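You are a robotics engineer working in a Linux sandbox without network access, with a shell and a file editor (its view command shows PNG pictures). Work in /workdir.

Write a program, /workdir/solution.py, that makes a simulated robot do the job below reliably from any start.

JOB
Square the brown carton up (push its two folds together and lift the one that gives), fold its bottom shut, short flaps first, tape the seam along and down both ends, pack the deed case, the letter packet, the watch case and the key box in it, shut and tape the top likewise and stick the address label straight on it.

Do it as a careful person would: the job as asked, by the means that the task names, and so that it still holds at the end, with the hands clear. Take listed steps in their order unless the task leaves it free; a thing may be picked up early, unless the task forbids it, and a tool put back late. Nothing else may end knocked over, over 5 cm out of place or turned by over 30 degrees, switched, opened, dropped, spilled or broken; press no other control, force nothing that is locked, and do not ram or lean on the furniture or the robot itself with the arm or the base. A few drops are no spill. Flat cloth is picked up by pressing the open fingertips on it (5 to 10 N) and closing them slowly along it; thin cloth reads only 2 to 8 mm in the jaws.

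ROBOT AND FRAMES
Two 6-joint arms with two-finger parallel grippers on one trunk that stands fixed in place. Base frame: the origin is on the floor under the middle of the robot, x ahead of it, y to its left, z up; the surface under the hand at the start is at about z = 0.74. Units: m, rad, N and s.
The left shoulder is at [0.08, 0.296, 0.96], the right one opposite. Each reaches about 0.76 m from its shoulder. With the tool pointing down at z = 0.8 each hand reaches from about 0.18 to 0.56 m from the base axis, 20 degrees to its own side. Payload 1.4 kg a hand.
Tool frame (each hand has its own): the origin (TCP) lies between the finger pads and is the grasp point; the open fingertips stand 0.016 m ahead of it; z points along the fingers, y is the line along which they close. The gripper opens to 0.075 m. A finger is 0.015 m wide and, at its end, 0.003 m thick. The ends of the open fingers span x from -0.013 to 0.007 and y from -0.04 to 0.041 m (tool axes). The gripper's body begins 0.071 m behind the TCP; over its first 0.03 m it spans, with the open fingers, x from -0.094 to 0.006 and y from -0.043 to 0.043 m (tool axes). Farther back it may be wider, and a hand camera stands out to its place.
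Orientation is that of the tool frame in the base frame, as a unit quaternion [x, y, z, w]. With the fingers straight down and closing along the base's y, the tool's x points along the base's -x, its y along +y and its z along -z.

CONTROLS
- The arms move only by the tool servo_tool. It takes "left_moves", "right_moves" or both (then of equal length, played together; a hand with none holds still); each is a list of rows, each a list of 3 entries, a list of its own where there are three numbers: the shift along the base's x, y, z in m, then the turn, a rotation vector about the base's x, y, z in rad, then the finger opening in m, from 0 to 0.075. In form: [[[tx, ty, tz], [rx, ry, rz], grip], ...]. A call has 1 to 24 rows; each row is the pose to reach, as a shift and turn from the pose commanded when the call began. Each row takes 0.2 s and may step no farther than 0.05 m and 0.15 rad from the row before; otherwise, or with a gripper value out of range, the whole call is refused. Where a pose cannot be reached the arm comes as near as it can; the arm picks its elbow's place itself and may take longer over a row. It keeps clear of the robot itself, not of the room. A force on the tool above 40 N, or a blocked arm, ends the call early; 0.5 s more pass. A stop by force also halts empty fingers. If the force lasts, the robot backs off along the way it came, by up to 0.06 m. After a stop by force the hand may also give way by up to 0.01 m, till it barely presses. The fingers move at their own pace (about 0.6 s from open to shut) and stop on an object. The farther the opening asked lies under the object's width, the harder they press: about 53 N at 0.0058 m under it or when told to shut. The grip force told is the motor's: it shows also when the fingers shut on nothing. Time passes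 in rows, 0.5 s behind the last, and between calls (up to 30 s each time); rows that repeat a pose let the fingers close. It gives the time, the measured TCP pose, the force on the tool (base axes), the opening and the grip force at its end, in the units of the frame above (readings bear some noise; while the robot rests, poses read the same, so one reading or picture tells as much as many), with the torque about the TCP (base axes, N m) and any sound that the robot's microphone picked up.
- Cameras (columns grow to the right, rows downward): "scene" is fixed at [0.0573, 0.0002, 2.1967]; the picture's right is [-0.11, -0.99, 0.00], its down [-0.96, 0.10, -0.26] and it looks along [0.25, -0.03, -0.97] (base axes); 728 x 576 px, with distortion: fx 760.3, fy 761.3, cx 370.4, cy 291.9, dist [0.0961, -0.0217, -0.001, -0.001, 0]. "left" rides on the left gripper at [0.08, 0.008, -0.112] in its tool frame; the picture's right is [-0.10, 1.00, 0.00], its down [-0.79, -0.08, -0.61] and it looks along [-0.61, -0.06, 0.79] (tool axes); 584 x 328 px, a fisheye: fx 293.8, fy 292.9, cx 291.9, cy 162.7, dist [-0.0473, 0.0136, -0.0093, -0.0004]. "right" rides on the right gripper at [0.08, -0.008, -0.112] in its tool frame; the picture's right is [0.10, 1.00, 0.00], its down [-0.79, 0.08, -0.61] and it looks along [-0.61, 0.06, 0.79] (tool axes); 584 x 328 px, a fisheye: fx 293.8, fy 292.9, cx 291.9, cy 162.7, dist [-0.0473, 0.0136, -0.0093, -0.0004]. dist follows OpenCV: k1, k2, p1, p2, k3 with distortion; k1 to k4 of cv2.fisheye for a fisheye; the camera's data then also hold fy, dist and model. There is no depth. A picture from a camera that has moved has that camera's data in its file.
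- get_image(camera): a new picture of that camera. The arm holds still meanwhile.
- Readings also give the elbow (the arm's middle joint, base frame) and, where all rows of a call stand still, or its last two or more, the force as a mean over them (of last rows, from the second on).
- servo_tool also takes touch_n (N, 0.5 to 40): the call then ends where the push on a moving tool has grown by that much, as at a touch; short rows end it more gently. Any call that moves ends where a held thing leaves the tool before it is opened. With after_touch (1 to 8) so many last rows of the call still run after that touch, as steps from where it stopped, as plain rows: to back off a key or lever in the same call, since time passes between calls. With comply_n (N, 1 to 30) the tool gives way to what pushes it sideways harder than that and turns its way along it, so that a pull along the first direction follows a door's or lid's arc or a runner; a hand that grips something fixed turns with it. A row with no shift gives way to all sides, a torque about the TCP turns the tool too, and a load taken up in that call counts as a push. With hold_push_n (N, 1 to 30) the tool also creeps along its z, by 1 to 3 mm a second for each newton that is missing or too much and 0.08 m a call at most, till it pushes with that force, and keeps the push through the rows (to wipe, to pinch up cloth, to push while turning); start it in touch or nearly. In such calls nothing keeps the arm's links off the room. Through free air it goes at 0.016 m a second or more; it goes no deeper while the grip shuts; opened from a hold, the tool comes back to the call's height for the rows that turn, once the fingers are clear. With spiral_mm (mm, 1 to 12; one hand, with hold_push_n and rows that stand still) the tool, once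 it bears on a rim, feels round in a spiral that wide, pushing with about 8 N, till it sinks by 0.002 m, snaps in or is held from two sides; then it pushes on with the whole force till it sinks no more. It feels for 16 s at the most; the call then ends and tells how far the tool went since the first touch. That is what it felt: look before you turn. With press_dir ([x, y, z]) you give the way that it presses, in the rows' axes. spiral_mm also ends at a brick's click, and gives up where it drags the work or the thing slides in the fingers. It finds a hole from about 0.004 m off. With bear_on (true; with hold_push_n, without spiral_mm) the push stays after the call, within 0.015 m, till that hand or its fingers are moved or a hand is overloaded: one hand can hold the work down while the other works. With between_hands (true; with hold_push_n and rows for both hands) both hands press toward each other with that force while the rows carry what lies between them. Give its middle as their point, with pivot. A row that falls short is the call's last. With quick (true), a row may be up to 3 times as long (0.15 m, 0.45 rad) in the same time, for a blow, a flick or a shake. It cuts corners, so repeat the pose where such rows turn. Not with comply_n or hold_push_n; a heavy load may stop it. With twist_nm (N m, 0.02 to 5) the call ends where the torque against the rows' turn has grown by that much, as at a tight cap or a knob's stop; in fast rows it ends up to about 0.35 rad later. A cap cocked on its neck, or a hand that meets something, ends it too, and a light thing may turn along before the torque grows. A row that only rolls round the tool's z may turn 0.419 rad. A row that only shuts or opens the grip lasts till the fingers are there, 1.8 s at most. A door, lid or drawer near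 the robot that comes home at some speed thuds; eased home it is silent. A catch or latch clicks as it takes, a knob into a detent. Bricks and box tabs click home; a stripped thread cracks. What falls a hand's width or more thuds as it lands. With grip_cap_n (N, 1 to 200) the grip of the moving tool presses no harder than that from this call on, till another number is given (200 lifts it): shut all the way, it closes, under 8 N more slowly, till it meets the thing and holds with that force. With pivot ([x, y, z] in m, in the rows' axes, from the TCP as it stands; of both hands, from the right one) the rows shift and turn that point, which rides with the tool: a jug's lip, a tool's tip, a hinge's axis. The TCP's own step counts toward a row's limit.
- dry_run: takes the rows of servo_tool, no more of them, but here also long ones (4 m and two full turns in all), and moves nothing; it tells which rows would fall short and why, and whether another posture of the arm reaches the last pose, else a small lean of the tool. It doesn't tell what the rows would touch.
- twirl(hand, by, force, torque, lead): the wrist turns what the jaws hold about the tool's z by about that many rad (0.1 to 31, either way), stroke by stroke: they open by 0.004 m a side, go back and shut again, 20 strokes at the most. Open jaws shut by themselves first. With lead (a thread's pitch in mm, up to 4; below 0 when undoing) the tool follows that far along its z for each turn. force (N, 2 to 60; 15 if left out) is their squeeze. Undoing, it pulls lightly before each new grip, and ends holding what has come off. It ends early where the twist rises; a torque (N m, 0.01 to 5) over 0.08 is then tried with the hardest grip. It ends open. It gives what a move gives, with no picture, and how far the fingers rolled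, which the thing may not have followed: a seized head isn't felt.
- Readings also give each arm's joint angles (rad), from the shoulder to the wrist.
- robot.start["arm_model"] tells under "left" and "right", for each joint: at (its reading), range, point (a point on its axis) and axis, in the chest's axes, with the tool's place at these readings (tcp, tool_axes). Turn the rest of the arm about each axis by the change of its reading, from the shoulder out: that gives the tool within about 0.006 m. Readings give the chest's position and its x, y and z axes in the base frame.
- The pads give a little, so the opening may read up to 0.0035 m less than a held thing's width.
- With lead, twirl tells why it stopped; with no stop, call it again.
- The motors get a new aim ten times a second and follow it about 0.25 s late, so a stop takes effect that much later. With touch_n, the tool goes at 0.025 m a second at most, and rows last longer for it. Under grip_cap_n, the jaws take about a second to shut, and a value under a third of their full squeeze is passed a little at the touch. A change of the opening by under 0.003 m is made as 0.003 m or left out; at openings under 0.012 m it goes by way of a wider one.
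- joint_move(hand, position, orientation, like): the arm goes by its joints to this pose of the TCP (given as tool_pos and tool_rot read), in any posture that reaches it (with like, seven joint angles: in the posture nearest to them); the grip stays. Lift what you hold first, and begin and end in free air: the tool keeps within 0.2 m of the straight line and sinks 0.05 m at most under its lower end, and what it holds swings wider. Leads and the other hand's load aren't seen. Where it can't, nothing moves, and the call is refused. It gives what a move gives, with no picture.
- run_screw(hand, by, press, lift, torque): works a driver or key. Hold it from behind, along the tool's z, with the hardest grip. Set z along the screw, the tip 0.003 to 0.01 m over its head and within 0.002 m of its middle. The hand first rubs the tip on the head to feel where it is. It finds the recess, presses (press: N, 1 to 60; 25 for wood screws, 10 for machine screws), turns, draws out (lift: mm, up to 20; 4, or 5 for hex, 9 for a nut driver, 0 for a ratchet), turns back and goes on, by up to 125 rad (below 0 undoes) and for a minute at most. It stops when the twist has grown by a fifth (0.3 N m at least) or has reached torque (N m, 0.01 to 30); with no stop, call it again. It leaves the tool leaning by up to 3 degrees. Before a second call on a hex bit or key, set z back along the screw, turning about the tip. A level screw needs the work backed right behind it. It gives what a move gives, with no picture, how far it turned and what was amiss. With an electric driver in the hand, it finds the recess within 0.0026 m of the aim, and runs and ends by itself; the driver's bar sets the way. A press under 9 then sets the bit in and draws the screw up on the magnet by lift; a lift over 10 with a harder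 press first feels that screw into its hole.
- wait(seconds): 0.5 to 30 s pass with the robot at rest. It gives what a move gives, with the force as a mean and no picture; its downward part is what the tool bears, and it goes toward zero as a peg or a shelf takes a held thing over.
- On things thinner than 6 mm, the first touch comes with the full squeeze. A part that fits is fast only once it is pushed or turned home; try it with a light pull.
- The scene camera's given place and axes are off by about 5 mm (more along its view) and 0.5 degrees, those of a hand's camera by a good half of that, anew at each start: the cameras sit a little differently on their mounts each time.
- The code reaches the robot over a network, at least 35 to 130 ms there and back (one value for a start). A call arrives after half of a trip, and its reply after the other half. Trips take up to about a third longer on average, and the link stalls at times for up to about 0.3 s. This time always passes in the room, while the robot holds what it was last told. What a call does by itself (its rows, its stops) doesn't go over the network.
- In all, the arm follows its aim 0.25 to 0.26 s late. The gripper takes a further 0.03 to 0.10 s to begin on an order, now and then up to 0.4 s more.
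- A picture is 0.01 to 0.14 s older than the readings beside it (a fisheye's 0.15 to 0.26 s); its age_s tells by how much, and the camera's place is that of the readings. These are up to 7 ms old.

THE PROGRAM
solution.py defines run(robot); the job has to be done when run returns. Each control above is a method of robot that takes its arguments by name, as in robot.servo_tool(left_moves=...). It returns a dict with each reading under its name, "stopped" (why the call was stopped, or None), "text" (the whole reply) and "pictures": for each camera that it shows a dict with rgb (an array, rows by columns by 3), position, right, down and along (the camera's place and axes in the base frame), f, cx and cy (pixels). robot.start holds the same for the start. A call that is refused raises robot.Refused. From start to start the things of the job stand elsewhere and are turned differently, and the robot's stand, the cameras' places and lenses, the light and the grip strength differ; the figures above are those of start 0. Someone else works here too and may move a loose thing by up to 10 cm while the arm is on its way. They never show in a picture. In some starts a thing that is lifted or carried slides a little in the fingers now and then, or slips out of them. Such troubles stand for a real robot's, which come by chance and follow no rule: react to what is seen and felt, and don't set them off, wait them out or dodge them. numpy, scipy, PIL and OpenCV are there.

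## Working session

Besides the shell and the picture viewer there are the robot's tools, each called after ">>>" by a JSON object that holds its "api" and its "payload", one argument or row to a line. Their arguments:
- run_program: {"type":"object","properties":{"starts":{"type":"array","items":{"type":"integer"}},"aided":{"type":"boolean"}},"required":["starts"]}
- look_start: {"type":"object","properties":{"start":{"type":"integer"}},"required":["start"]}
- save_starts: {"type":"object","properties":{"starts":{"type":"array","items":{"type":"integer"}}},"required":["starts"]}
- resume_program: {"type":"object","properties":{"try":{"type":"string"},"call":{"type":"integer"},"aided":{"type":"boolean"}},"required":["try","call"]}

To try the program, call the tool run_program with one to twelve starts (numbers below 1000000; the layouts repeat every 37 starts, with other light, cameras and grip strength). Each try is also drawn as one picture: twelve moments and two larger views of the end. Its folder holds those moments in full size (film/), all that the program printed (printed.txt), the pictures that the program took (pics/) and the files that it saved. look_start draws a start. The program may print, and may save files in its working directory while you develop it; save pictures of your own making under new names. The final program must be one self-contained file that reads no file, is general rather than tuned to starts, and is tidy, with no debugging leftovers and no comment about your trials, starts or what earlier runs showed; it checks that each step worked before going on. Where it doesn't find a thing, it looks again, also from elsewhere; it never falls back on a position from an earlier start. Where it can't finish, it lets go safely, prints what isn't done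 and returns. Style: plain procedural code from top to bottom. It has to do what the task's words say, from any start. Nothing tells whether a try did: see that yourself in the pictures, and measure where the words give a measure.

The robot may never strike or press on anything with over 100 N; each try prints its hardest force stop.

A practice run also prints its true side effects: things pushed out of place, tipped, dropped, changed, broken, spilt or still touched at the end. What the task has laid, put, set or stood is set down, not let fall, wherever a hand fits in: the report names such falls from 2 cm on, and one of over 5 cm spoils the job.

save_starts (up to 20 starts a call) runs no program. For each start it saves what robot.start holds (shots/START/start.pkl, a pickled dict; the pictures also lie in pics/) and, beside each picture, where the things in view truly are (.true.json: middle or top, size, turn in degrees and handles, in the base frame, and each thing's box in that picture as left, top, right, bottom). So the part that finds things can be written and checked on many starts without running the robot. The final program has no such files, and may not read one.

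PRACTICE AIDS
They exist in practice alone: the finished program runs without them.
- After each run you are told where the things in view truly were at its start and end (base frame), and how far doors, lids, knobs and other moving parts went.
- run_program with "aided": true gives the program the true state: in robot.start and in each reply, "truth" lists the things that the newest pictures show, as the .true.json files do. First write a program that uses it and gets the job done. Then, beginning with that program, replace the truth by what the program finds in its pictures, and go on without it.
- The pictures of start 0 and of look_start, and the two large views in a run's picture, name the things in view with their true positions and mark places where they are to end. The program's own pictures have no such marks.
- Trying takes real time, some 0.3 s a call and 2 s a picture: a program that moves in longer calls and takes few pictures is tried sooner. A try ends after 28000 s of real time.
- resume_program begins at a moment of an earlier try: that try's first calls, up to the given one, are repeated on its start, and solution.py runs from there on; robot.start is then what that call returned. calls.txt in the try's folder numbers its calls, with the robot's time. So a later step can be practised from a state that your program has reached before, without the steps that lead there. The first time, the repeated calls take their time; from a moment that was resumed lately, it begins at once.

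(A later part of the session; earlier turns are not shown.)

```bash
cd /workdir; cat dev/src/e_carton.py dev/src/f_flaps.py
```

```text
# ---------------------------------------------------------------- squaring and turning the carton

HALF = np.array([0.051, 0.123, 0.083])
SLACK = 0.75
ONE_END_SHUT, BOTH_ENDS_SHUT = 0.1836, 0.1052
# The carton bottom up, on its side and upright, and where the bottom's tape then shows on an end wall.
TIPPED = [(tube(ONE_END_SHUT), (0, 0.159)), (standing([ONE_END_SHUT, 0.246, 0.166]) - 0.0392 * X, (0.03, 0.083)),
          (tube(ONE_END_SHUT), (0, 0.023))]


def folds_held(spot, force, angle=0.035, lean=0.7, gap=0.0, above=0.0):
    """Both hands' shut fingers in the folds, when the end walls have risen by an angle."""
    axes, wall = yawed(spot[2]), np.array([0, -np.cos(angle), np.sin(angle)])
    points = {"left": (0.12 + gap) * Y, "right": 0.161 * wall - (0.118 + gap) * Y}
    pushes = {"left": -(force * np.cos(angle) + np.sin(angle)) * Y, "right": -force * wall + np.sin(angle) * Y}
    leans = {"left": -np.interp(angle, [0.9, 1.5], [0.25, 0.6]), "right": lean}
    return {hand: tip_pose(placed(points[hand] + (0.0025 + above + ARM[hand]["felt"]) * Z, spot),
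                           axes @ rot(leans[hand] * X) @ DOWN, axes @ pushes[hand]) for hand in HANDS}


def raise_walls():
    """Pushes the lying carton's folds together and lifts the right one till the end walls stand upright."""
    spot = spot_of("carton")
    set_opening(HANDS, 0)
    travel(folds_held(spot, 0, gap=0.016, above=0.05))
    expect_carton()
    risen = find_carton(lying, ("scene", "right"), angles=(0.035, 0.3, 0.6))
    risen, spot = risen if risen and risen > 0.08 else 0.035, spot_of("carton")
    feel_table(folds_held(spot, 0, 0, gap=0.016, above=-0.0015))
    move(together([folds_held(spot, 0, risen, gap=0.016, above=0.005), folds_held(spot, 0, risen, gap=0.005)]), 0.006)
    angles = np.r_[[risen] * 6, np.linspace(risen, risen + 0.165, 5)[1:], np.linspace(risen + 0.165, np.pi / 2, 16)[1:]]
    forces = np.interp(angles + 2 * risen, [0.27, 0.36, 0.67], [16, 12, 6]) * np.minimum(1, np.arange(1, 26) / 6)
    play(together([folds_held(spot, force, angle) for force, angle in zip(forces, angles)]))
    move({"left": [folds_held(spot, 0, np.pi / 2, gap=gap, above=above)["left"][:2]
                   for gap, above in ((0.013, 0.006), (0.025, 0.06), (0.07, 0.14))]}, 0.02)
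    if not find_carton(lying(np.pi / 2)) or apart(spot_of("carton"), spot) > 0.025:
        raise Trouble("the carton's walls have not risen")


def rearing(start, end, up, depth=0.035):
    """The left jaws on the back wall's bottom flap, while the carton sags and rears up on its far end from spot to spot."""
    share = np.interp(up, [0.5, np.pi / 2], [0, 1])
    wall = yawed(np.interp(up, [0, 0.5], [0, SLACK - np.pi / 2])) @ X
    foot = (1 - share) * placed(0.131 * X, start) + share * placed(-0.083 * wall, end) + 0.02 * np.sin(np.pi * share ** 2) * Z
    carton, flap = (yawed(start[2] + share * (end[2] - start[2])) @ rot([0, a - np.pi / 2, 0]) for a in (up, max(up, 0.6)))
    edge = foot + carton @ (0.16 * wall + [0.003, 0, 0.262])
    return on_flap("left", (edge - flap @ [0.08, 0, 0.08], flap), X, tilt=0.7, reach=0.08 - depth, aside=0.015 - 0.6 * start[1])


def stand_up():
    """Takes the carton by a flap, while the right hand still holds its walls up, and stands it bottom up."""
    start, end = spot_of("carton"), np.array([0.4, -0.03, 0.6])
    set_opening(["left"], 0.06)
    travel({"left": rearing(start, end, 0, -0.025)})
    move({"left": [rearing(start, end, 0)]}, 0.015)
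    set_opening(["left"], 0.03)
    leaving = [folds_held(start, 0, 1.5 - 4 * gap, 0.7 - 2 * gap, gap, 0.6 * gap)["right"] for gap in (0.005, 0.05)]
    move({"right": leaving + [tip_pose(placed(np.array([0, -0.3, 0.2]), start), rot(-0.4 * Y) @ rot(0.5 * X) @ DOWN)],
          "left": [rearing(start, end, up) for up in (0.03, 0.2, 0.45)]}, 0.02, jaws={"left": 0})
    pinch(["left"])
    move({"left": [rearing(start, end, up) for up in np.linspace(0.6, np.pi / 2, 10)]}, 0.015, 0.08)
    note("carton", end, open_tube(SLACK))
    set_opening(["left"], 0.05)
    move({"left": [shifted(rearing(start, end, np.pi / 2, -0.03), 0.05 * Y - 0.03 * X)]})


def open_tube(angle):
    return tube(0.262, angle)


def dragging(hand, start, end, point, tilt, roll=0.0):
    """Poses in which the fingertips press on a point of a thing and draw it from one spot to another."""
    middle, way = placed(point, (start + end) / 2), placed(point, end) - placed(point, start)
    heading = heading_of(hand, middle) - (start[2] + end[2]) / 2

    def at(spot, above, push=(0, 0, 0)):
        tip = placed(point + (above + 0.007 * np.sin(tilt)) * Z, spot)
        return tip_pose(tip, yawed(spot[2] + heading) @ rot([0, -tilt, 0]) @ DOWN @ yawed(roll), push)

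    pull = 2 * way / (np.linalg.norm(way) + 0.01) - 6 * Z
    return ([at(start, 0.05), at(start, 0.004), at(start, 0, -6 * Z)] + [at(spot, 0, pull) for spot in np.linspace(start, end, 4)]
            + [at(end, 0, -6 * Z), at(end, 0.004), at(end, 0.05)])


def drag(ways, opening=0.03):
    set_opening(ways, opening)
    travel({hand: way[0] for hand, way in ways.items()})
    move(ways, 0.012, 0.08)


def slide_flat(goal):
    """Draws the lying carton to a spot."""
    points = {"left": np.array([0, 0.06, 0.007]), "right": np.array([0, -0.17, 0.01])}
    for _ in range(4):
        park()
        risen, start = find_lying_carton(look("scene")), spot_of("carton")
        if apart(start, goal) < (0.017 if risen < 0.3 else 0.04):
            return
        drag({hand: max((dragging(hand, start, goal, points[hand] + x * X, tilt) for tilt in (0, 0.3, 0.55) for x in (-0.04, 0.04)),
                        key=lambda way: min(0.02, room(hand, way, 0.03))) for hand in HANDS})
    raise Trouble("the flat carton did not slide")


def fingertip_way(hand, frames, half, force, stance):
    """A hand's poses as it comes to a wall, bears on it through some frames (middle, axes) and leaves it."""
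    s, (lean, tilt) = SIDE[hand], stance
    tool = rot([0, -tilt, 0]) @ rot([-s * lean, 0, 0]) @ DOWN @ yawed(-s * 0.1)

    def at(frame, push, gap=0.0, above=0.0):
        out = s * frame[1][:, 1]
        return tip_pose(frame[0] + out * (half + 0.003 + gap) + above * Z, frame[1] @ tool, -push * out)

    first, last = frames[0], frames[-1]
    return ([at(first, 0, 0.03, 0.04), at(first, 0, 0.015), at(first, 0), at(first, 3)] + [at(frame, force) for frame in frames]
            + [at(last, 0), at(last, 0, 0.015), at(last, 0, 0.03, 0.04)])


def carry_carton(ways, end, body):
    """Takes the carton between both hands' shut fingers, by the roomiest of each hand's ways, to a spot."""
    ways = {hand: max(some, key=lambda way: min(0.015, room(hand, way[::2] + way[-1:], 0))) for hand, some in ways.items()}
    set_opening(HANDS, 0)
    travel({hand: ways[hand][0] for hand in HANDS})
    expect_carton()
    move(ways, 0.01, 0.07)
    note("carton", end, body)
    locate_carton(body)


def tipping(start, end, heights, toward):
    """Ways for a quarter turn of the carton away from the robot. Its middle has these heights before and after,
    and it is held so far toward the robot that its own weight turns it too."""
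    def at(spot, share, above=0.0):
        angle = share * np.pi / 2
        up = heights[0] * np.cos(angle) + (heights[1] + toward) * np.sin(angle) + above
        return placed(np.array([-toward * np.cos(angle), 0, up]), spot), yawed(spot[2]) @ rot(0.3 * share * Y)

    frames = [at(start, 0)] + [at(start, share, 0.025) for share in np.linspace(0, 1, 7)] + [at(end, 1, 0.015), at(end, 1)]
    return {hand: [fingertip_way(hand, frames, HALF[1], 5.5, (0.5, 0.25))] for hand in HANDS}


def turning(start, end, height):
    """Ways for sliding the upright carton from one spot to another."""
    quarters = round((start[2] + end[2]) / np.pi)
    frames = [(placed(height * Z, spot), yawed(spot[2] - quarters * np.pi / 2)) for spot in np.linspace(start, end, 7)]
    stances = list(itertools.product((0.55, 0.3), (0.85, 1.05, 0.5, 1.2, 0.1)))
    return {hand: [fingertip_way(hand, frames, HALF[1 + quarters % 2], 8, stance) for stance in stances] for hand in HANDS}


def turn_to(goal, height):
    """Slides and turns the shut carton to a spot, stroke by stroke."""
    locate_carton(tube(height))
    for _ in range(7):
        start = spot_of("carton")
        rest = goal[2] - start[2]
        if abs(rest) < 0.1 and np.linalg.norm(goal[:2] - start[:2]) < 0.02:
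            return
        stroke = 1.05 - wrap(np.sign(rest) * start[2] + 0.25, np.pi / 2)
        end = goal if abs(rest) < stroke else np.array([STATE["turning x"], goal[1], start[2] + np.sign(rest) * stroke])
        carry_carton(turning(start, end, height - 0.025), end, tube(height))
    raise Trouble("the carton did not turn")


def tape_on_end(x, z):
    """Whether the right hand's camera sees tape at this place of the end wall on its side."""
    middle, axes = top_of(z)
    target = middle + axes @ [x, -HALF[1], 0]
    view = look_from("right", [target + [back, -0.16, up] for up in (0.13, 0.18, 0.23) for back in (0, -0.05, -0.1)], target)
    return bool(view) and share_of(view, "tape", target, axes @ rot([np.pi / 2, 0, 0]), 0.012) > 0.5


def quarters_tipped(expected):
    """Looks by how many quarter turns the carton has gone over, from bottom up to upright."""
    for quarters in sorted(range(3), key=lambda quarters: abs(quarters - expected)):
        body, tape = TIPPED[quarters]
        if find_carton(body) and tape_on_end(*tape):
            return quarters
    park()
    raise Trouble("it is not to be seen how the carton lies")


def tip_upright(spot):
    """Tips the carton over at a spot, and sets it on the work spot."""
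    for _ in range(5):
        quarters = STATE["quarters"] = quarters_tipped(STATE["quarters"])
        if quarters == 2:
            return
        start = spot_of("carton")
        start[2] = wrap(start[2], np.pi)
        end, heights, toward = ((spot, (0.131, 0.083), 0.05), (STATE["work spot"], (0.083, 0.0526), 0.033))[quarters]
        carry_carton(tipping(start, end, heights, toward), end, TIPPED[quarters + 1][0])
        STATE["quarters"] += 1
    raise Trouble("the carton does not tip over")


def turn_over():
    work, x = STATE["work spot"], np.clip(STATE["table edges"][0, 0] + 0.14, 0.405, STATE["turning x"] + 0.02)
    roomy = np.array([x, work[1] - 1.5 * max(0, 0.405 - work[0]), 0])
    persist(turn_to, roomy + round(spot_of("carton")[2] / np.pi) * np.pi * Z, ONE_END_SHUT)
    STATE["quarters"] = 0
    persist(tip_upright, roomy, tries=5)


# ---------------------------------------------------------------- folding the flaps
# A rim is (middle, axes) of the carton's upper opening: x across it, away from the robot, y along it, z up.
# A flap is named by the direction in which its wall faces.

CARD = 0.0032


def on_flap(hand, rim, side, fold=0.0, lean=0.0, tilt=0.3, opening=CARD, force=0.0, reach=0.05, aside=0.015):
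    """The outer finger's tip on the outer face of a flap that is folded in by an angle. The tool leans
    outward across the hinge, and is tilted along it toward its camera's side."""
    camera = -X if side[1] else SIDE[hand] * Y
    along, face = Z * np.cos(fold) - side * np.sin(fold), side * np.cos(fold) + Z * np.sin(fold)
    point = side * [0.08, 0.12, 0] - 0.004 * abs(side[1]) * Z + aside * camera + reach * along + CARD * face
    leaning = rot(lean * np.cross(Z, side))
    axes = leaning @ axes_from(-Z * np.cos(tilt) - camera * np.sin(tilt), camera)
    return tip_pose(rim[0] + rim[1] @ (point - leaning @ side * opening / 2), rim[1] @ axes, rim[1] @ face * -force)


def astride_short_flaps(rim, angle, **options):
    """Both hands astride the short flaps, when the end walls stand at an angle to the long walls."""
    axes = rim[1] @ yawed(angle - np.pi / 2)
    return {hand: on_flap(hand, (rim[0] + 0.12 * s * (rim[1] - axes)[:, 1], axes), s * Y, **options)
            for hand, s in SIDE.items()}


def on_far_flap(rim, fold, aside=0.093, tilt=1.3):
    """The right jaws round the far long flap, from its end."""
    return on_flap("right", rim, X, fold, -fold, tilt, aside=aside)


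def against_near_flap(rim, fold, opening, force=0.0, gap=0.0):
    """The side of the left hand's farther fingertip on the near long flap."""
    pose = on_flap("left", rim, -X, fold, 0.1 + 0.13 * fold, 1.0, -opening, force, 0.062, 0.02)
    return shifted(pose, 0.004 * Z - rim[1] @ X * (gap + 0.005 * np.cos(fold)), pose[2])


def astride_seam(rim, push, above=0.0, back=0.0):
    """The left fingertips on the shut flaps, one on either side of the seam."""
    return tip_pose(rim[0] + rim[1] @ [0, 0.075 + back, above + 0.002], rim[1] @ axes_from(rot(-0.6 * X) @ -Z, Y), rim[1] @ push)


def braced(hand, poses):
    """One hand's poses, while the other hand stays and pushes back as hard."""
    other = other_hand(hand)
    stay = shifted(ARM[other]["aim"], 0, *ARM[other]["aim"][2:])
    return {hand: poses, other: [shifted(stay, 0, stay[2] * Z - pose[2] * [1, 1, 0]) for pose in poses]}


def lag_of(hand, way=None):
    """How far the point that bears on the work stays behind its aim, in a direction or else in that of its push."""
    aim, true = ARM[hand]["aim"], true_pose(hand)
    return (aim[0] - true[0] + (aim[1] - true[1]) @ ARM[hand]["point"]) @ unit(aim[2] if way is None else way)


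def push_flap(hand, pose_at, stages, force):
    """Pushes a flap through stages (fold, opening), harder where the finger lags. Tells the force that it took."""
    for start, end in zip(stages, stages[1:]):
        steps = np.linspace(start, end, 2 + int(10 * (end[0] - start[0])))[1:]
        play(braced(hand, [pose_at(*step, force) for step in steps]), {hand: end[1]})
        while end != stages[-1] and lag_of(hand) > 0.004:
            force += 0.5 + 150 * lag_of(hand)
            if force > 20:
                raise Trouble("a flap does not fold")
            play(braced(hand, [pose_at(*end, force)]))
    return force


def fold_short_flap(hand, rim, end, aside):
    """Bends the flap in between the jaws, opens them and pushes it on with the outer finger."""
    def pose_at(fold, opening, force):
        return on_flap(hand, rim, SIDE[hand] * Y, fold, np.interp(fold, [0.3, 0.75, 1.57, 2, 3.1], [-0.3, 0, 0.2, 0, -0.25]),
                       np.interp(fold, [0.3, 1.1], [0.3, 0.1]), opening, force + np.interp(fold, [2.5, 3.1], [0, 2]),
                       np.interp(fold, [0.3, 0.6, 1.3, 2.4], [0.05, 0.064, 0.064, 0.042]), aside)

    move({hand: [on_flap(hand, rim, SIDE[hand] * Y, fold, -fold, aside=aside) for fold in np.linspace(0, 0.3, 4)]}, 0.015)
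    push_flap(hand, pose_at, [(0.3, 0.014), (0.6, 0.03), (0.9, 0.04), (end, 0.04)], 4.5)


def fold_short_flaps(rim):
    """The right flap is creased far enough to stay down; the left one is held till the far long flap traps it."""
    move({"left": [on_flap("left", rim, Y, -fold, fold) for fold in (0.1, 0.2)]}, 0.015)
    fold_short_flap("right", rim, 3.15, 0.015)
    pause(2)
    play(braced("right", [on_flap("right", rim, -Y, fold, 0.3 - 0.17 * fold, 0.1, 0.04, 0, 0.045) for fold in np.linspace(3, 0.5, 10)]))
    move({"right": [on_flap("right", rim, -Y, 0, 0.3, 0.3, 0.04, reach=0.1),
                    shifted(on_flap("right", rim, -Y, 0, 0.5, 0.3, 0.04, reach=0.08), -0.08 * Y)],
          "left": [on_flap("left", rim, Y)]})
    set_opening(["right"], OPEN)
    travel({"right": on_far_flap(rim, 0, 0.145, 1.15)})
    move({"right": [on_far_flap(rim, 0)]}, 0.012)
    pinch(["right"])
    set_opening(["left"], 0.014)
    fold_short_flap("left", rim, 1.65, 0.045)
    play({"right": [on_far_flap(rim, fold) for fold in np.linspace(0, 0.75, 9)]})
    move({"left": [on_flap("left", rim, Y, 1.2, 0.3, 0.1, 0.04, 0, 0.065, 0.045),
                   shifted(on_flap("left", rim, Y, 0, 0.5, 0.2, 0.04, reach=0.07, aside=0.04), 0.08 * Y)]})


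def fold_long_flaps(rim):
    """Folds the near flap against the hold on the far one, then that one too. The left hand ends holding both down."""
    folds = [fold for fold in np.arange(0.85, 1.36, 0.05) if reach_margin("right", on_far_flap(rim, fold)) > 0.02] or [0.75]
    play({"right": [on_far_flap(rim, fold) for fold in np.linspace(0.75, folds[-1], 6)]})
    set_opening(["left"], 0)
    travel({"left": against_near_flap(rim, 0, 0, gap=0.04)})
    move({"left": [against_near_flap(rim, 0, 0)]}, 0.01)
    ARM["right"]["point"] = TIP + 0.1 * Z
    force = push_flap("left", partial(against_near_flap, rim), [(0, 0), (0.3, 0.013), (0.55, 0.025)], 6)
    play({"right": [shifted(on_far_flap(rim, fold), 0, ARM["right"]["aim"][2]) for fold in np.linspace(folds[-1], 0.7, 6)]})
    force = push_flap("left", partial(against_near_flap, rim), [(0.55, 0.025), (0.9, 0.04), (1.57, OPEN)], force)
    carry_nothing("right")
    pushing = [shifted(pose, 0.004 * Z, pose[2]) for t in np.linspace(0, 1, 12)
               for pose in [on_flap("right", rim, X, 0.5 + 1.07 * t, 0, 1.0, 0.05, force * t, 0.06, 0.05)]]
    move({"right": [on_far_flap(rim, 0.55), pushing[0]]}, 0.01, jaws={"right": 0.05})
    play(braced("right", pushing))
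    STATE["holding push"] = -(2 * force + 2) * Z
    move({"left": [shifted(against_near_flap(rim, 1.57, OPEN), up * Z) for up in (0, 0.02)],
          "right": [shifted(pushing[-1], 0, -1.7 * force * Z)]}, 0.01)
    move({"left": [astride_seam(rim, 0 * Z, 0.025)]}, 0.015, jaws={"left": 0.05})
    move({"left": [astride_seam(rim, 0 * Z), astride_seam(rim, -force * Z)]}, 0.01)
    move({"right": [shifted(pushing[-1], by) for by in (0.01 * Z, 0.05 * Z - 0.08 * Y)],
          "left": [astride_seam(rim, STATE["holding push"])]}, 0.01)


def pinch(hands):
    set_opening(hands, 0)
    if not all(0.0012 < opening_of(hand) < 0.008 for hand in hands):
        raise Trouble("a flap is not between the fingers")


def take_short_flaps(height, angle):
    """Where the walls stand square, the jaws reach farther in, in case a flap leans."""
    rim, wider = top_of(height), 0.025 * (angle > 1.5)
    set_opening(HANDS, min(OPEN, 0.05 + wider))
    travel(astride_short_flaps(rim, angle, reach=0.1, tilt=0.5, opening=wider))
    expect_carton()
    move(together([astride_short_flaps(rim, angle, opening=wider), astride_short_flaps(rim, angle)]), 0.015)
    pinch(HANDS)


def bring_square(height, angle):
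    """Takes the carton by its short flaps to the work spot, and its walls a little past square and back."""
    take_short_flaps(height, angle)
    start, end = spot_of("carton"), STATE["work spot"]
    stages = [*np.linspace([*start[:2], wrap(start[2], np.pi), angle], [*end, 1.57 + 0.25 * (1.57 - angle)], 6),
              [*end, 1.57 + 0.08 * (1.57 - angle)]]
    move(together([astride_short_flaps((placed(height * Z, stage), yawed(stage[2])), stage[3]) for stage in stages]), 0.01, 0.06)
    note("carton", end, tube(height + 0.08))


def square_up():
    """Opens the carton and stands it up, unless it is seen to stand already, and brings its walls square."""
    park()
    if THINGS["carton"]["body"][:, 2].max() < 0.2 or not find_carton(open_tube, angles=(0.6, 1.0, 1.4)):
        slide_flat(STATE["opening spot"])
        raise_walls()
        stand_up()
    bring_square(0.182, locate_carton(open_tube, (0.6, 1.0, 1.4)))


def shut(height):
    """Folds the flaps of the carton that is held by the short ones, and keeps the left hand on them."""
    rim = top_of(height - CARD / 2)
    fold_short_flaps(rim)
    fold_long_flaps(rim)


def hold_open_carton():
    bring_square(BOTH_ENDS_SHUT - CARD / 2, locate_carton(tube(ONE_END_SHUT)))


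def shut_top():
    persist(hold_open_carton)
    shut(BOTH_ENDS_SHUT)
```

```bash
cd /workdir; cat dev/src/g_tape.py
```

```text
# ---------------------------------------------------------------- the tape gun
# Its axes as it lies on the table: x from the handle to the nose, z up; the origin is under its middle.

ROLLER = np.array([0.142, -0.049, 0.027])
RING = np.array([(0.033 + 0.034 * np.cos(a), 0.009 + 0.034 * np.sin(a), 0.057) for a in np.arange(36) * np.pi / 18])
GUN_BALLS = np.array([(x, -0.017, 0.029, 0.019) for x in (-0.14, -0.11, -0.08)]
                     + [(0.033 + 0.03 * np.cos(a), 0.007 + 0.03 * np.sin(a), 0.031, 0.03) for a in np.arange(6) * 1.047]
                     + [(0.095, -0.03, 0.031, 0.028), (0.128, -0.036, 0.031, 0.028)])


def gun_grip(flipped, slant, along):
    """The tool's pose on the handle, in the gun's axes."""
    return np.array([along, -0.017, 0.029]), rot([0, -slant, 0]) @ yawed(np.pi * flipped) @ DOWN


TAPING_GRIP = (1, 0.2, -0.038)
CARRYING_GRIPS = [gun_grip(flipped, slant, 0.035 * slant - 0.065)
                  for flipped, slant in ((0, 0.4), (0, 0.2), (0, 0), (0, 0.6), (1, 0.2), (1, -0.1), (1, -0.4))]


def on_gun(place, axes, grip, push=(0, 0, 0)):
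    return place + axes @ grip[0], axes @ grip[1], np.asarray(push, float)


def at_gun(spot, grip, above=0.0):
    return on_gun(placed(above * Z, spot), yawed(spot[2]), grip)


def carry_gun(grip):
    """Tells the right arm what it holds."""
    def seen(points):
        return (as_it_lies(points) - grip[0]) @ grip[1]

    STATE["gun's grip"] = grip
    ARM["right"].update({"weight": [(seen(np.array([0.022, 0.004, 0.032])), -4.5 * Z)], "point": seen(ROLLER),
                         "held balls": np.column_stack([seen(GUN_BALLS[:, :3]), GUN_BALLS[:, 3]])})


def gun_poses(spot, grip):
    """From where the hand's camera sees the lying gun, down to the grip."""
    pose = at_gun(spot, grip)
    return [shifted(pose, 0.12 * Z + 0.035 * (pose[1] + yawed(spot[2])) @ X), shifted(pose, 0.07 * Z), pose]


def take_gun(grip):
    """Picks the gun up."""
    set_opening(["right"], 0.06)
    travel({"right": gun_poses(spot_of("gun"), grip)[0]})
    expect("right", "gun")
    poses = gun_poses(spot_of("gun"), grip)
    move({"right": poses[1:]}, 0.02)
    set_opening(["right"], 0)
    if abs(opening_of("right") + 0.001 - np.ptp(as_it_lies(HANDLE)[:, 1])) > 0.005:
        raise Trouble("the gun's handle is not between the fingers")
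    STATE["gun's last spot"] = THINGS.pop("gun")["spot"]
    STATE.setdefault("gun's home", STATE["gun's last spot"])
    carry_gun(grip)
    move({"right": [shifted(poses[2], 0.06 * Z)]}, 0.02)


def leave_gun(spot, away):
    """Lets go of the gun, which is to lie flat at a spot, and moves the hand away."""
    pose = ARM["right"]["aim"][:2]
    carry_nothing("right")
    play({"right": [pose]})
    set_opening(["right"], 0.06, grip_cap_n=200)
    move({"right": [shifted(pose, away)]})
    STATE["gun's lie"] = "flat"
    note_gun(spot)


def put_gun(spot):
    grip = STATE["gun's grip"]
    travel({"right": at_gun(spot, grip, 0.06)}, 0.8)
    move({"right": [at_gun(spot, grip, 0.012)]}, 0.02)
    move({"right": [at_gun(spot, grip)]}, 0.004)
    leave_gun(spot, 0.1 * Z)


def grip_as_seen():
    """How the gun truly lies in the grip for taping, by the dark ring on its roll."""
    pause()
    _, slant, along = TAPING_GRIP
    view, tool = look("right"), true_pose("right")

    def model(numbers):
        place, axes = gun_grip(1, *numbers[:2])
        return [(camera_pose(view), tool[0] + (RING - place - [0, *numbers[2:]]) @ axes @ tool[1].T)]

    red, _, light = cv2.split(view["colour"])
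    ring = (cv2.morphologyEx(light, cv2.MORPH_BLACKHAT, np.ones((7, 7))) > 0.45) & (cv2.blur(red, (9, 9)) > 0.4)
    rays = view["rays"][ring & near(view, view["rays"], model([slant, along, 0, 0])[0][1].mean(0), 0.055)]
    if len(rays) < 200:
        raise Trouble("the gun's roll does not show in the hand")
    numbers, misses, _ = fit_outlines([(view, rays)], model, [slant, along, 0, 0], [0.04, 0.02, 0.005, 0.005], (30, 16, 8, 4, 2))
    STATE["fit"] = numbers, (abs(misses[0]) < 2.5).mean(), len(rays)
    if (abs(misses[0]) < 2.5).mean() < 0.5 or abs(numbers[0] - slant) > 0.15 or abs(numbers[3]) > 0.012:
        raise Trouble("the gun lies askew in the hand")
    place, axes = gun_grip(1, *numbers[:2])
    return place + numbers[3] * Z, axes


def rolling(rim, grip, along, above, lean, push):
    """The tool pose that has the roller's middle at a place over the seam, the handle leaning to the left."""
    axes = rim[1] @ rot([-lean, 0, 0]) @ np.column_stack([-Z, -Y, -X])
    return on_gun(rim[0] + rim[1] @ [0, along, above] - axes @ ROLLER, axes, grip, rim[1] @ push)


def roll(top, places, sideways=False):
    """Takes the roller through places (along, above, lean, push). Returns the top's frame, shifted to make up for
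    what the roller ends off its aim: across the seam, or else along its push."""
    poses = [rolling(top, STATE["gun's grip"], *place) for place in places]
    move({"right": poses}, 0.006)
    way = top[1] @ X if sideways else unit(poses[-1][2])
    if abs(lag_of("right", way)) > 0.022:
        raise Trouble("the roller does not run as it should")
    return top[0] + lag_of("right", way) * way * (1 if sideways else -1), top[1]


def start_strip(top):
    """Rolls up the right end wall. The tape takes only near the wall's middle, and is heard when it does."""
    for across in (0, -0.016, 0.016):
        STATE["tape heard"] = False
        seam = top[0] + across * top[1] @ X, top[1]
        wall = roll(seam, [(-0.16, -0.03, 0, 0 * Y), (-0.16, -0.052, 0, 0 * Y), (-0.148, -0.052, 0, 0 * Y)], sideways=True)
        wall = roll(wall, [(-0.135, -0.052, 0, force * Y) for force in (0, 3, 7)])
        wall = roll(wall, [(-0.135, -0.052, 0, 7 * Y), (-0.135, -0.014, 0, 7 * Y)])
        if np.linalg.norm(grip_as_seen()[0] - STATE["gun's grip"][0]) > 0.008:
            raise Trouble("the gun has slid in the fingers")
        if STATE["tape heard"]:
            return seam[0] + top[1] @ ((wall[0] - seam[0]) @ top[1] * Y), top[1]
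    raise Trouble("the tape does not take on the end wall")


def lay_strip(top):
    """Lays a strip up the right end wall and along the seam, the left hand holding the flaps down till the tape does."""
    move({"left": [astride_seam(top, -22 * Z)]})
    over_edge = [(-0.135, -0.008, 0, 4 * Y), (-0.137, 0.004, 0, 0 * Y), (-0.135, 0.026, 0.1, 0 * Z), (-0.103, 0.026, 0.1, 0 * Z)]
    try:
        seam = roll(start_strip(top), over_edge + [(-0.103, 0.012, 0.1, push) for push in (-2 * Z, Y - 9 * Z)])
        STATE["tape heard"] = False
        seam = roll(seam, [(-0.012, 0.012, 0.1, Y - 9 * Z)])
        if not STATE["tape heard"]:
            raise Trouble("the tape does not run along the seam")
        move({"left": [astride_seam(top, 0 * Z, 0.015), astride_seam(top, 0 * Z, 0.04, 0.1)]}, 0.015)
        STATE["seam held"] = False
        park(["left"])
        roll(seam, [(0.105, 0.012, 0.1, Y - 9 * Z)])
    finally:
        pose = ARM["right"]["aim"]
        move({"right": [shifted(pose, 0.02 * Z - 0.003 * Y), shifted(pose, 0.05 * Z - 0.115 * Y)]}, 0.015)


def gun_room(spot, grip, ignore=("gun",)):
    return room("right", gun_poses(spot, grip), 0.06, ignore)


def lay_gun_down():
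    """Puts the gun back where it was taken from, if it is in the hand."""
    if ARM["right"]["weight"]:
        put_gun(STATE["gun's last spot"])


def carrying_choice(*spots):
    """The room that the best grip for carrying the gun leaves at some spots, and that grip."""
    return max(((min(0.02, *(gun_room(spot, grip) for spot in spots)), grip) for grip in CARRYING_GRIPS), key=lambda choice: choice[0])


def swung(spot, by):
    """The gun's spot after a turn about its roll."""
    return spot + (yawed(spot[2]) - yawed(spot[2] + by)) @ X * 0.045 + by * Z


def swing_gun(end):
    """Pushes the gun's handle round till it points as at a spot. Tells whether there was a way."""
    start = spot_of("gun")
    by = end[2] - start[2]

    def at(turn, gap, above):
        point = placed(np.array([-lever, np.sign(by) * gap - 0.017, above]), swung(start, turn))
        return tip_pose(point, yawed(heading_of("right", point)) @ rot(-tilt * Y) @ DOWN)

    for lever, tilt in itertools.product((0.115, 0.08), (0.2, 0.5, 0.8, -0.15)):
        way = [at(0, 0.05, 0.08), at(0, 0.05, 0.022)] + [at(turn, 0.02, 0.022) for turn in np.linspace(0, by, 5)] + [at(by, 0.035, 0.08)]
        safe = within_table(placed(-0.06 * by * Y, start)) > min(0.08, within_table(start))
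        if safe and min(room("right", way[:2], 0, ()), room("right", way, 0, ["gun"])) > 0:
            drag({"right": way}, 0)
            return True
    return False


def nudge_gun(grips):
    """Swings or drags the gun toward a spot that leaves room for one of some grips."""
    def gain(end):
        free = min(0.015, max([-0.01] + [gun_room(end, grip) for grip in grips]), clearance("gun", end, boxes_but("gun")) + 0.01)
        return free - 0.05 * gun_off(end, [0.45, -0.37, 1.2])

    middle = placed(-0.04 * X, spot_of("gun"))
    if look_from("right", [(out, middle[1], 1.05) for out in (0.8 * middle[0], 0.4, 0.33)], middle, raised=0.1):
        expect("right", "gun")
    start = spot_of("gun")
    ends = [swung(start, by) for by in (-0.9, -0.5, 0.5, 0.9)]
    ends += [start + length * yawed(heading) @ X for length in (0.05, 0.1) for heading in np.arange(12) * np.pi / 6]
    for end in sorted(ends, key=gain, reverse=True):
        if draw_to("right", "gun", end) if end[2] == start[2] else swing_gun(end):
            return
    raise Trouble("the gun lies out of reach")


def righting(spot, flipped, slant):
    """Poses in which the upturned gun stands on its nose and then swivels in the fingers down to a spot."""
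    return [(placed(rot(up * Y) @ [-0.274, 0, 0.029] + [0.154, -0.017, 0], spot),
             yawed(spot[2]) @ gun_grip(1 - flipped, np.interp(up, [0, 1.35], [0.6, 1.8 - slant]), 0)[1])
            for up in np.linspace(1.35, 0, 7)]


def landing_spots():
    """Spots where there is room for the gun to be turned onto its plate and to be taken again."""
    spots = np.array(list(itertools.product((0.45, 0.5, 0.55, 0.4), (-0.4, -0.35, -0.45, -0.3, -0.5), np.arange(-1.6, 1.7, 0.4))))
    return [spot for spot in spots if within_table(placed(ROLL, spot)).min() > 0.03
            and min(box_gap(placed(GUN_BALLS[:, :3], spot), GUN_BALLS[:, 3], box) for box in boxes_but("gun")) > 0.025
            and carrying_choice(spot)[0] > 0.015]


def wrist_work(grip, pose):
    """How far the joints go from a grip on the lying gun to a pose."""
    return np.linalg.norm(joints_for("right", at_gun(spot_of("gun"), grip)) - joints_for("right", pose))


def right_gun():
    """Takes the upturned gun by the end of its handle and turns it over its nose, or else gives it more room."""
    holds = [(1, 0.4), (1, 0), (0, 0.7)]
    free = [hold for hold in holds if gun_room(spot_of("gun"), gun_grip(*hold, -0.12)) > 0.005]
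    choices = [(gun_grip(*hold, -0.12), righting(end, *hold), end) for hold, end in itertools.product(free, landing_spots())]
    choices = [choice for choice in choices if room("right", choice[1], 0.06, ["gun"]) > 0.01]
    if not choices:
        return nudge_gun([gun_grip(*hold, -0.12) for hold in holds[:2]])
    grip, poses, end = min(choices, key=lambda choice: wrist_work(choice[0], choice[1][0]))
    take_gun(grip)
    travel({"right": shifted(poses[0], 0.03 * Z)}, 0.7)
    move({"right": poses[:1]}, 0.01)
    carry_nothing("right")
    move({"right": poses[1:]}, 0.012, grip_cap_n=15)
    leave_gun(end, 0.1 * Z)


def lean_gun():
    """Takes the gun that stands on its edge and leans it over till it sinks onto its plate, or else gives it more room."""
    side = np.sign(LIES[STATE["gun's lie"]][0])
    lean, edge = rot(-0.8 * side * X), (0.021 * side - 0.017) * Y
    grips = [(as_it_lies(place), axes) for place, axes in CARRYING_GRIPS]
    free = [grip for grip in grips if gun_room(spot_of("gun"), grip) > -0.005]
    choices = [(grip, on_gun(placed(edge - lean @ edge + [0, -0.075 * side, 0.004], end), yawed(end[2]) @ lean, grip), end)
               for grip, end in itertools.product(free, landing_spots())]
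    choices = [choice for choice in choices if room("right", [choice[1]], 0.06, ["gun"]) > 0.02]
    if not choices:
        return nudge_gun(grips)
    grip, pose, end = min(choices, key=lambda choice: wrist_work(*choice[:2]))
    take_gun(grip)
    travel({"right": shifted(pose, 0.05 * Z)}, 0.7)
    move({"right": [pose]}, 0.008)
    leave_gun(end, 0.02 * Z - 0.08 * pose[1] @ Z)


def shift_gun(end):
    """Carries the flat gun to a spot or, failing that, to its stand, or else gives it more room."""
    for goal in (end, STATE["gun's stand"]):
        freedom, grip = carrying_choice(spot_of("gun"), goal)
        if freedom > -0.003:
            take_gun(grip)
            return put_gun(goal)
    nudge_gun([grip for grip in CARRYING_GRIPS if gun_room(STATE["gun's stand"], grip) > -0.003])


def gun_off(spot, other):
    off = spot - other
    return apart(np.r_[off[:2], wrap(off[2])], 0)


def move_gun(end, free=HANDS):
    """Brings the gun to a spot, by as many moves as it takes from the way that it lies."""
    for _ in range(7):
        lay_gun_down()
        park(free)
        locate("gun", free)
        if STATE["gun's lie"] == "upturned":
            right_gun()
        elif STATE["gun's lie"] != "flat":
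            lean_gun()
        elif gun_off(spot_of("gun"), end) > 0.025:
            shift_gun(end)
        else:
            return
    raise Trouble("the gun does not lie where it was put")


def hold_seam(height):
    locate_carton(tube(height))
    top = top_of(height)
    set_opening(["left"], 0.05)
    travel({"left": astride_seam(top, 0 * Z, 0.04, 0.1)})
    expect_carton()
    move({"left": [astride_seam(top, 0 * Z, 0.01), astride_seam(top, -10 * Z)]}, 0.01)
    STATE["seam held"] = True


def strip_lies(height):
    """Whether tape shows along the seam and on the right end wall."""
    def along_seam(camera):
        return share_of(look(camera), "tape", *top_of(height), (0.008, 0.09)) > 0.6

    park()
    locate_carton(tube(height))
    seen = along_seam("scene")
    return tape_on_end(0, height - 0.025) and (seen or along_seam("right"))


def tape_once(height):
    """Lays one strip, unless it is seen to lie already, and puts the gun down."""
    if STATE["seam held"]:
        play({"left": [astride_seam(top_of(height), STATE["holding push"])]})
    lay_gun_down()
    if "gun" not in THINGS or gun_off(spot_of("gun"), STATE["gun's stand"]) > 0.07:
        move_gun(STATE["gun's stand"], ["right"])
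    if not STATE["seam held"]:
        if STATE["strip begun"] and strip_lies(height):
            return
        hold_seam(height)
    locate_carton(partial(tube, height), [np.pi / 2], ["right"])
    top, grip = top_of(height), gun_grip(*TAPING_GRIP)
    locate("gun", ["right"])
    if STATE["gun's lie"] != "flat" or gun_room(spot_of("gun"), grip) < 0.005:
        move_gun(STATE["gun's stand"], ["right"])
    take_gun(grip)
    travel({"right": rolling(top, grip, -0.185, -0.025, 0, 0 * Y)}, 0.8)
    carry_gun(grip_as_seen())
    STATE["strip begun"] = True
    lay_strip(top)
    lay_gun_down()
    if not strip_lies(height):
        raise Trouble("the tape does not lie as it should")


def tape_seam(height):
    """A strip begins low on one end wall and runs along the seam; the carton is turned about for a second one."""
    STATE.update({"seam held": True, "strip begun": False})
    persist(tape_once, height, free=["right"], tries=7)
    persist(turn_to, STATE["work spot"] + np.pi * Z, height)
    STATE["strip begun"] = False
    persist(tape_once, height, free=["right"], tries=7)
```

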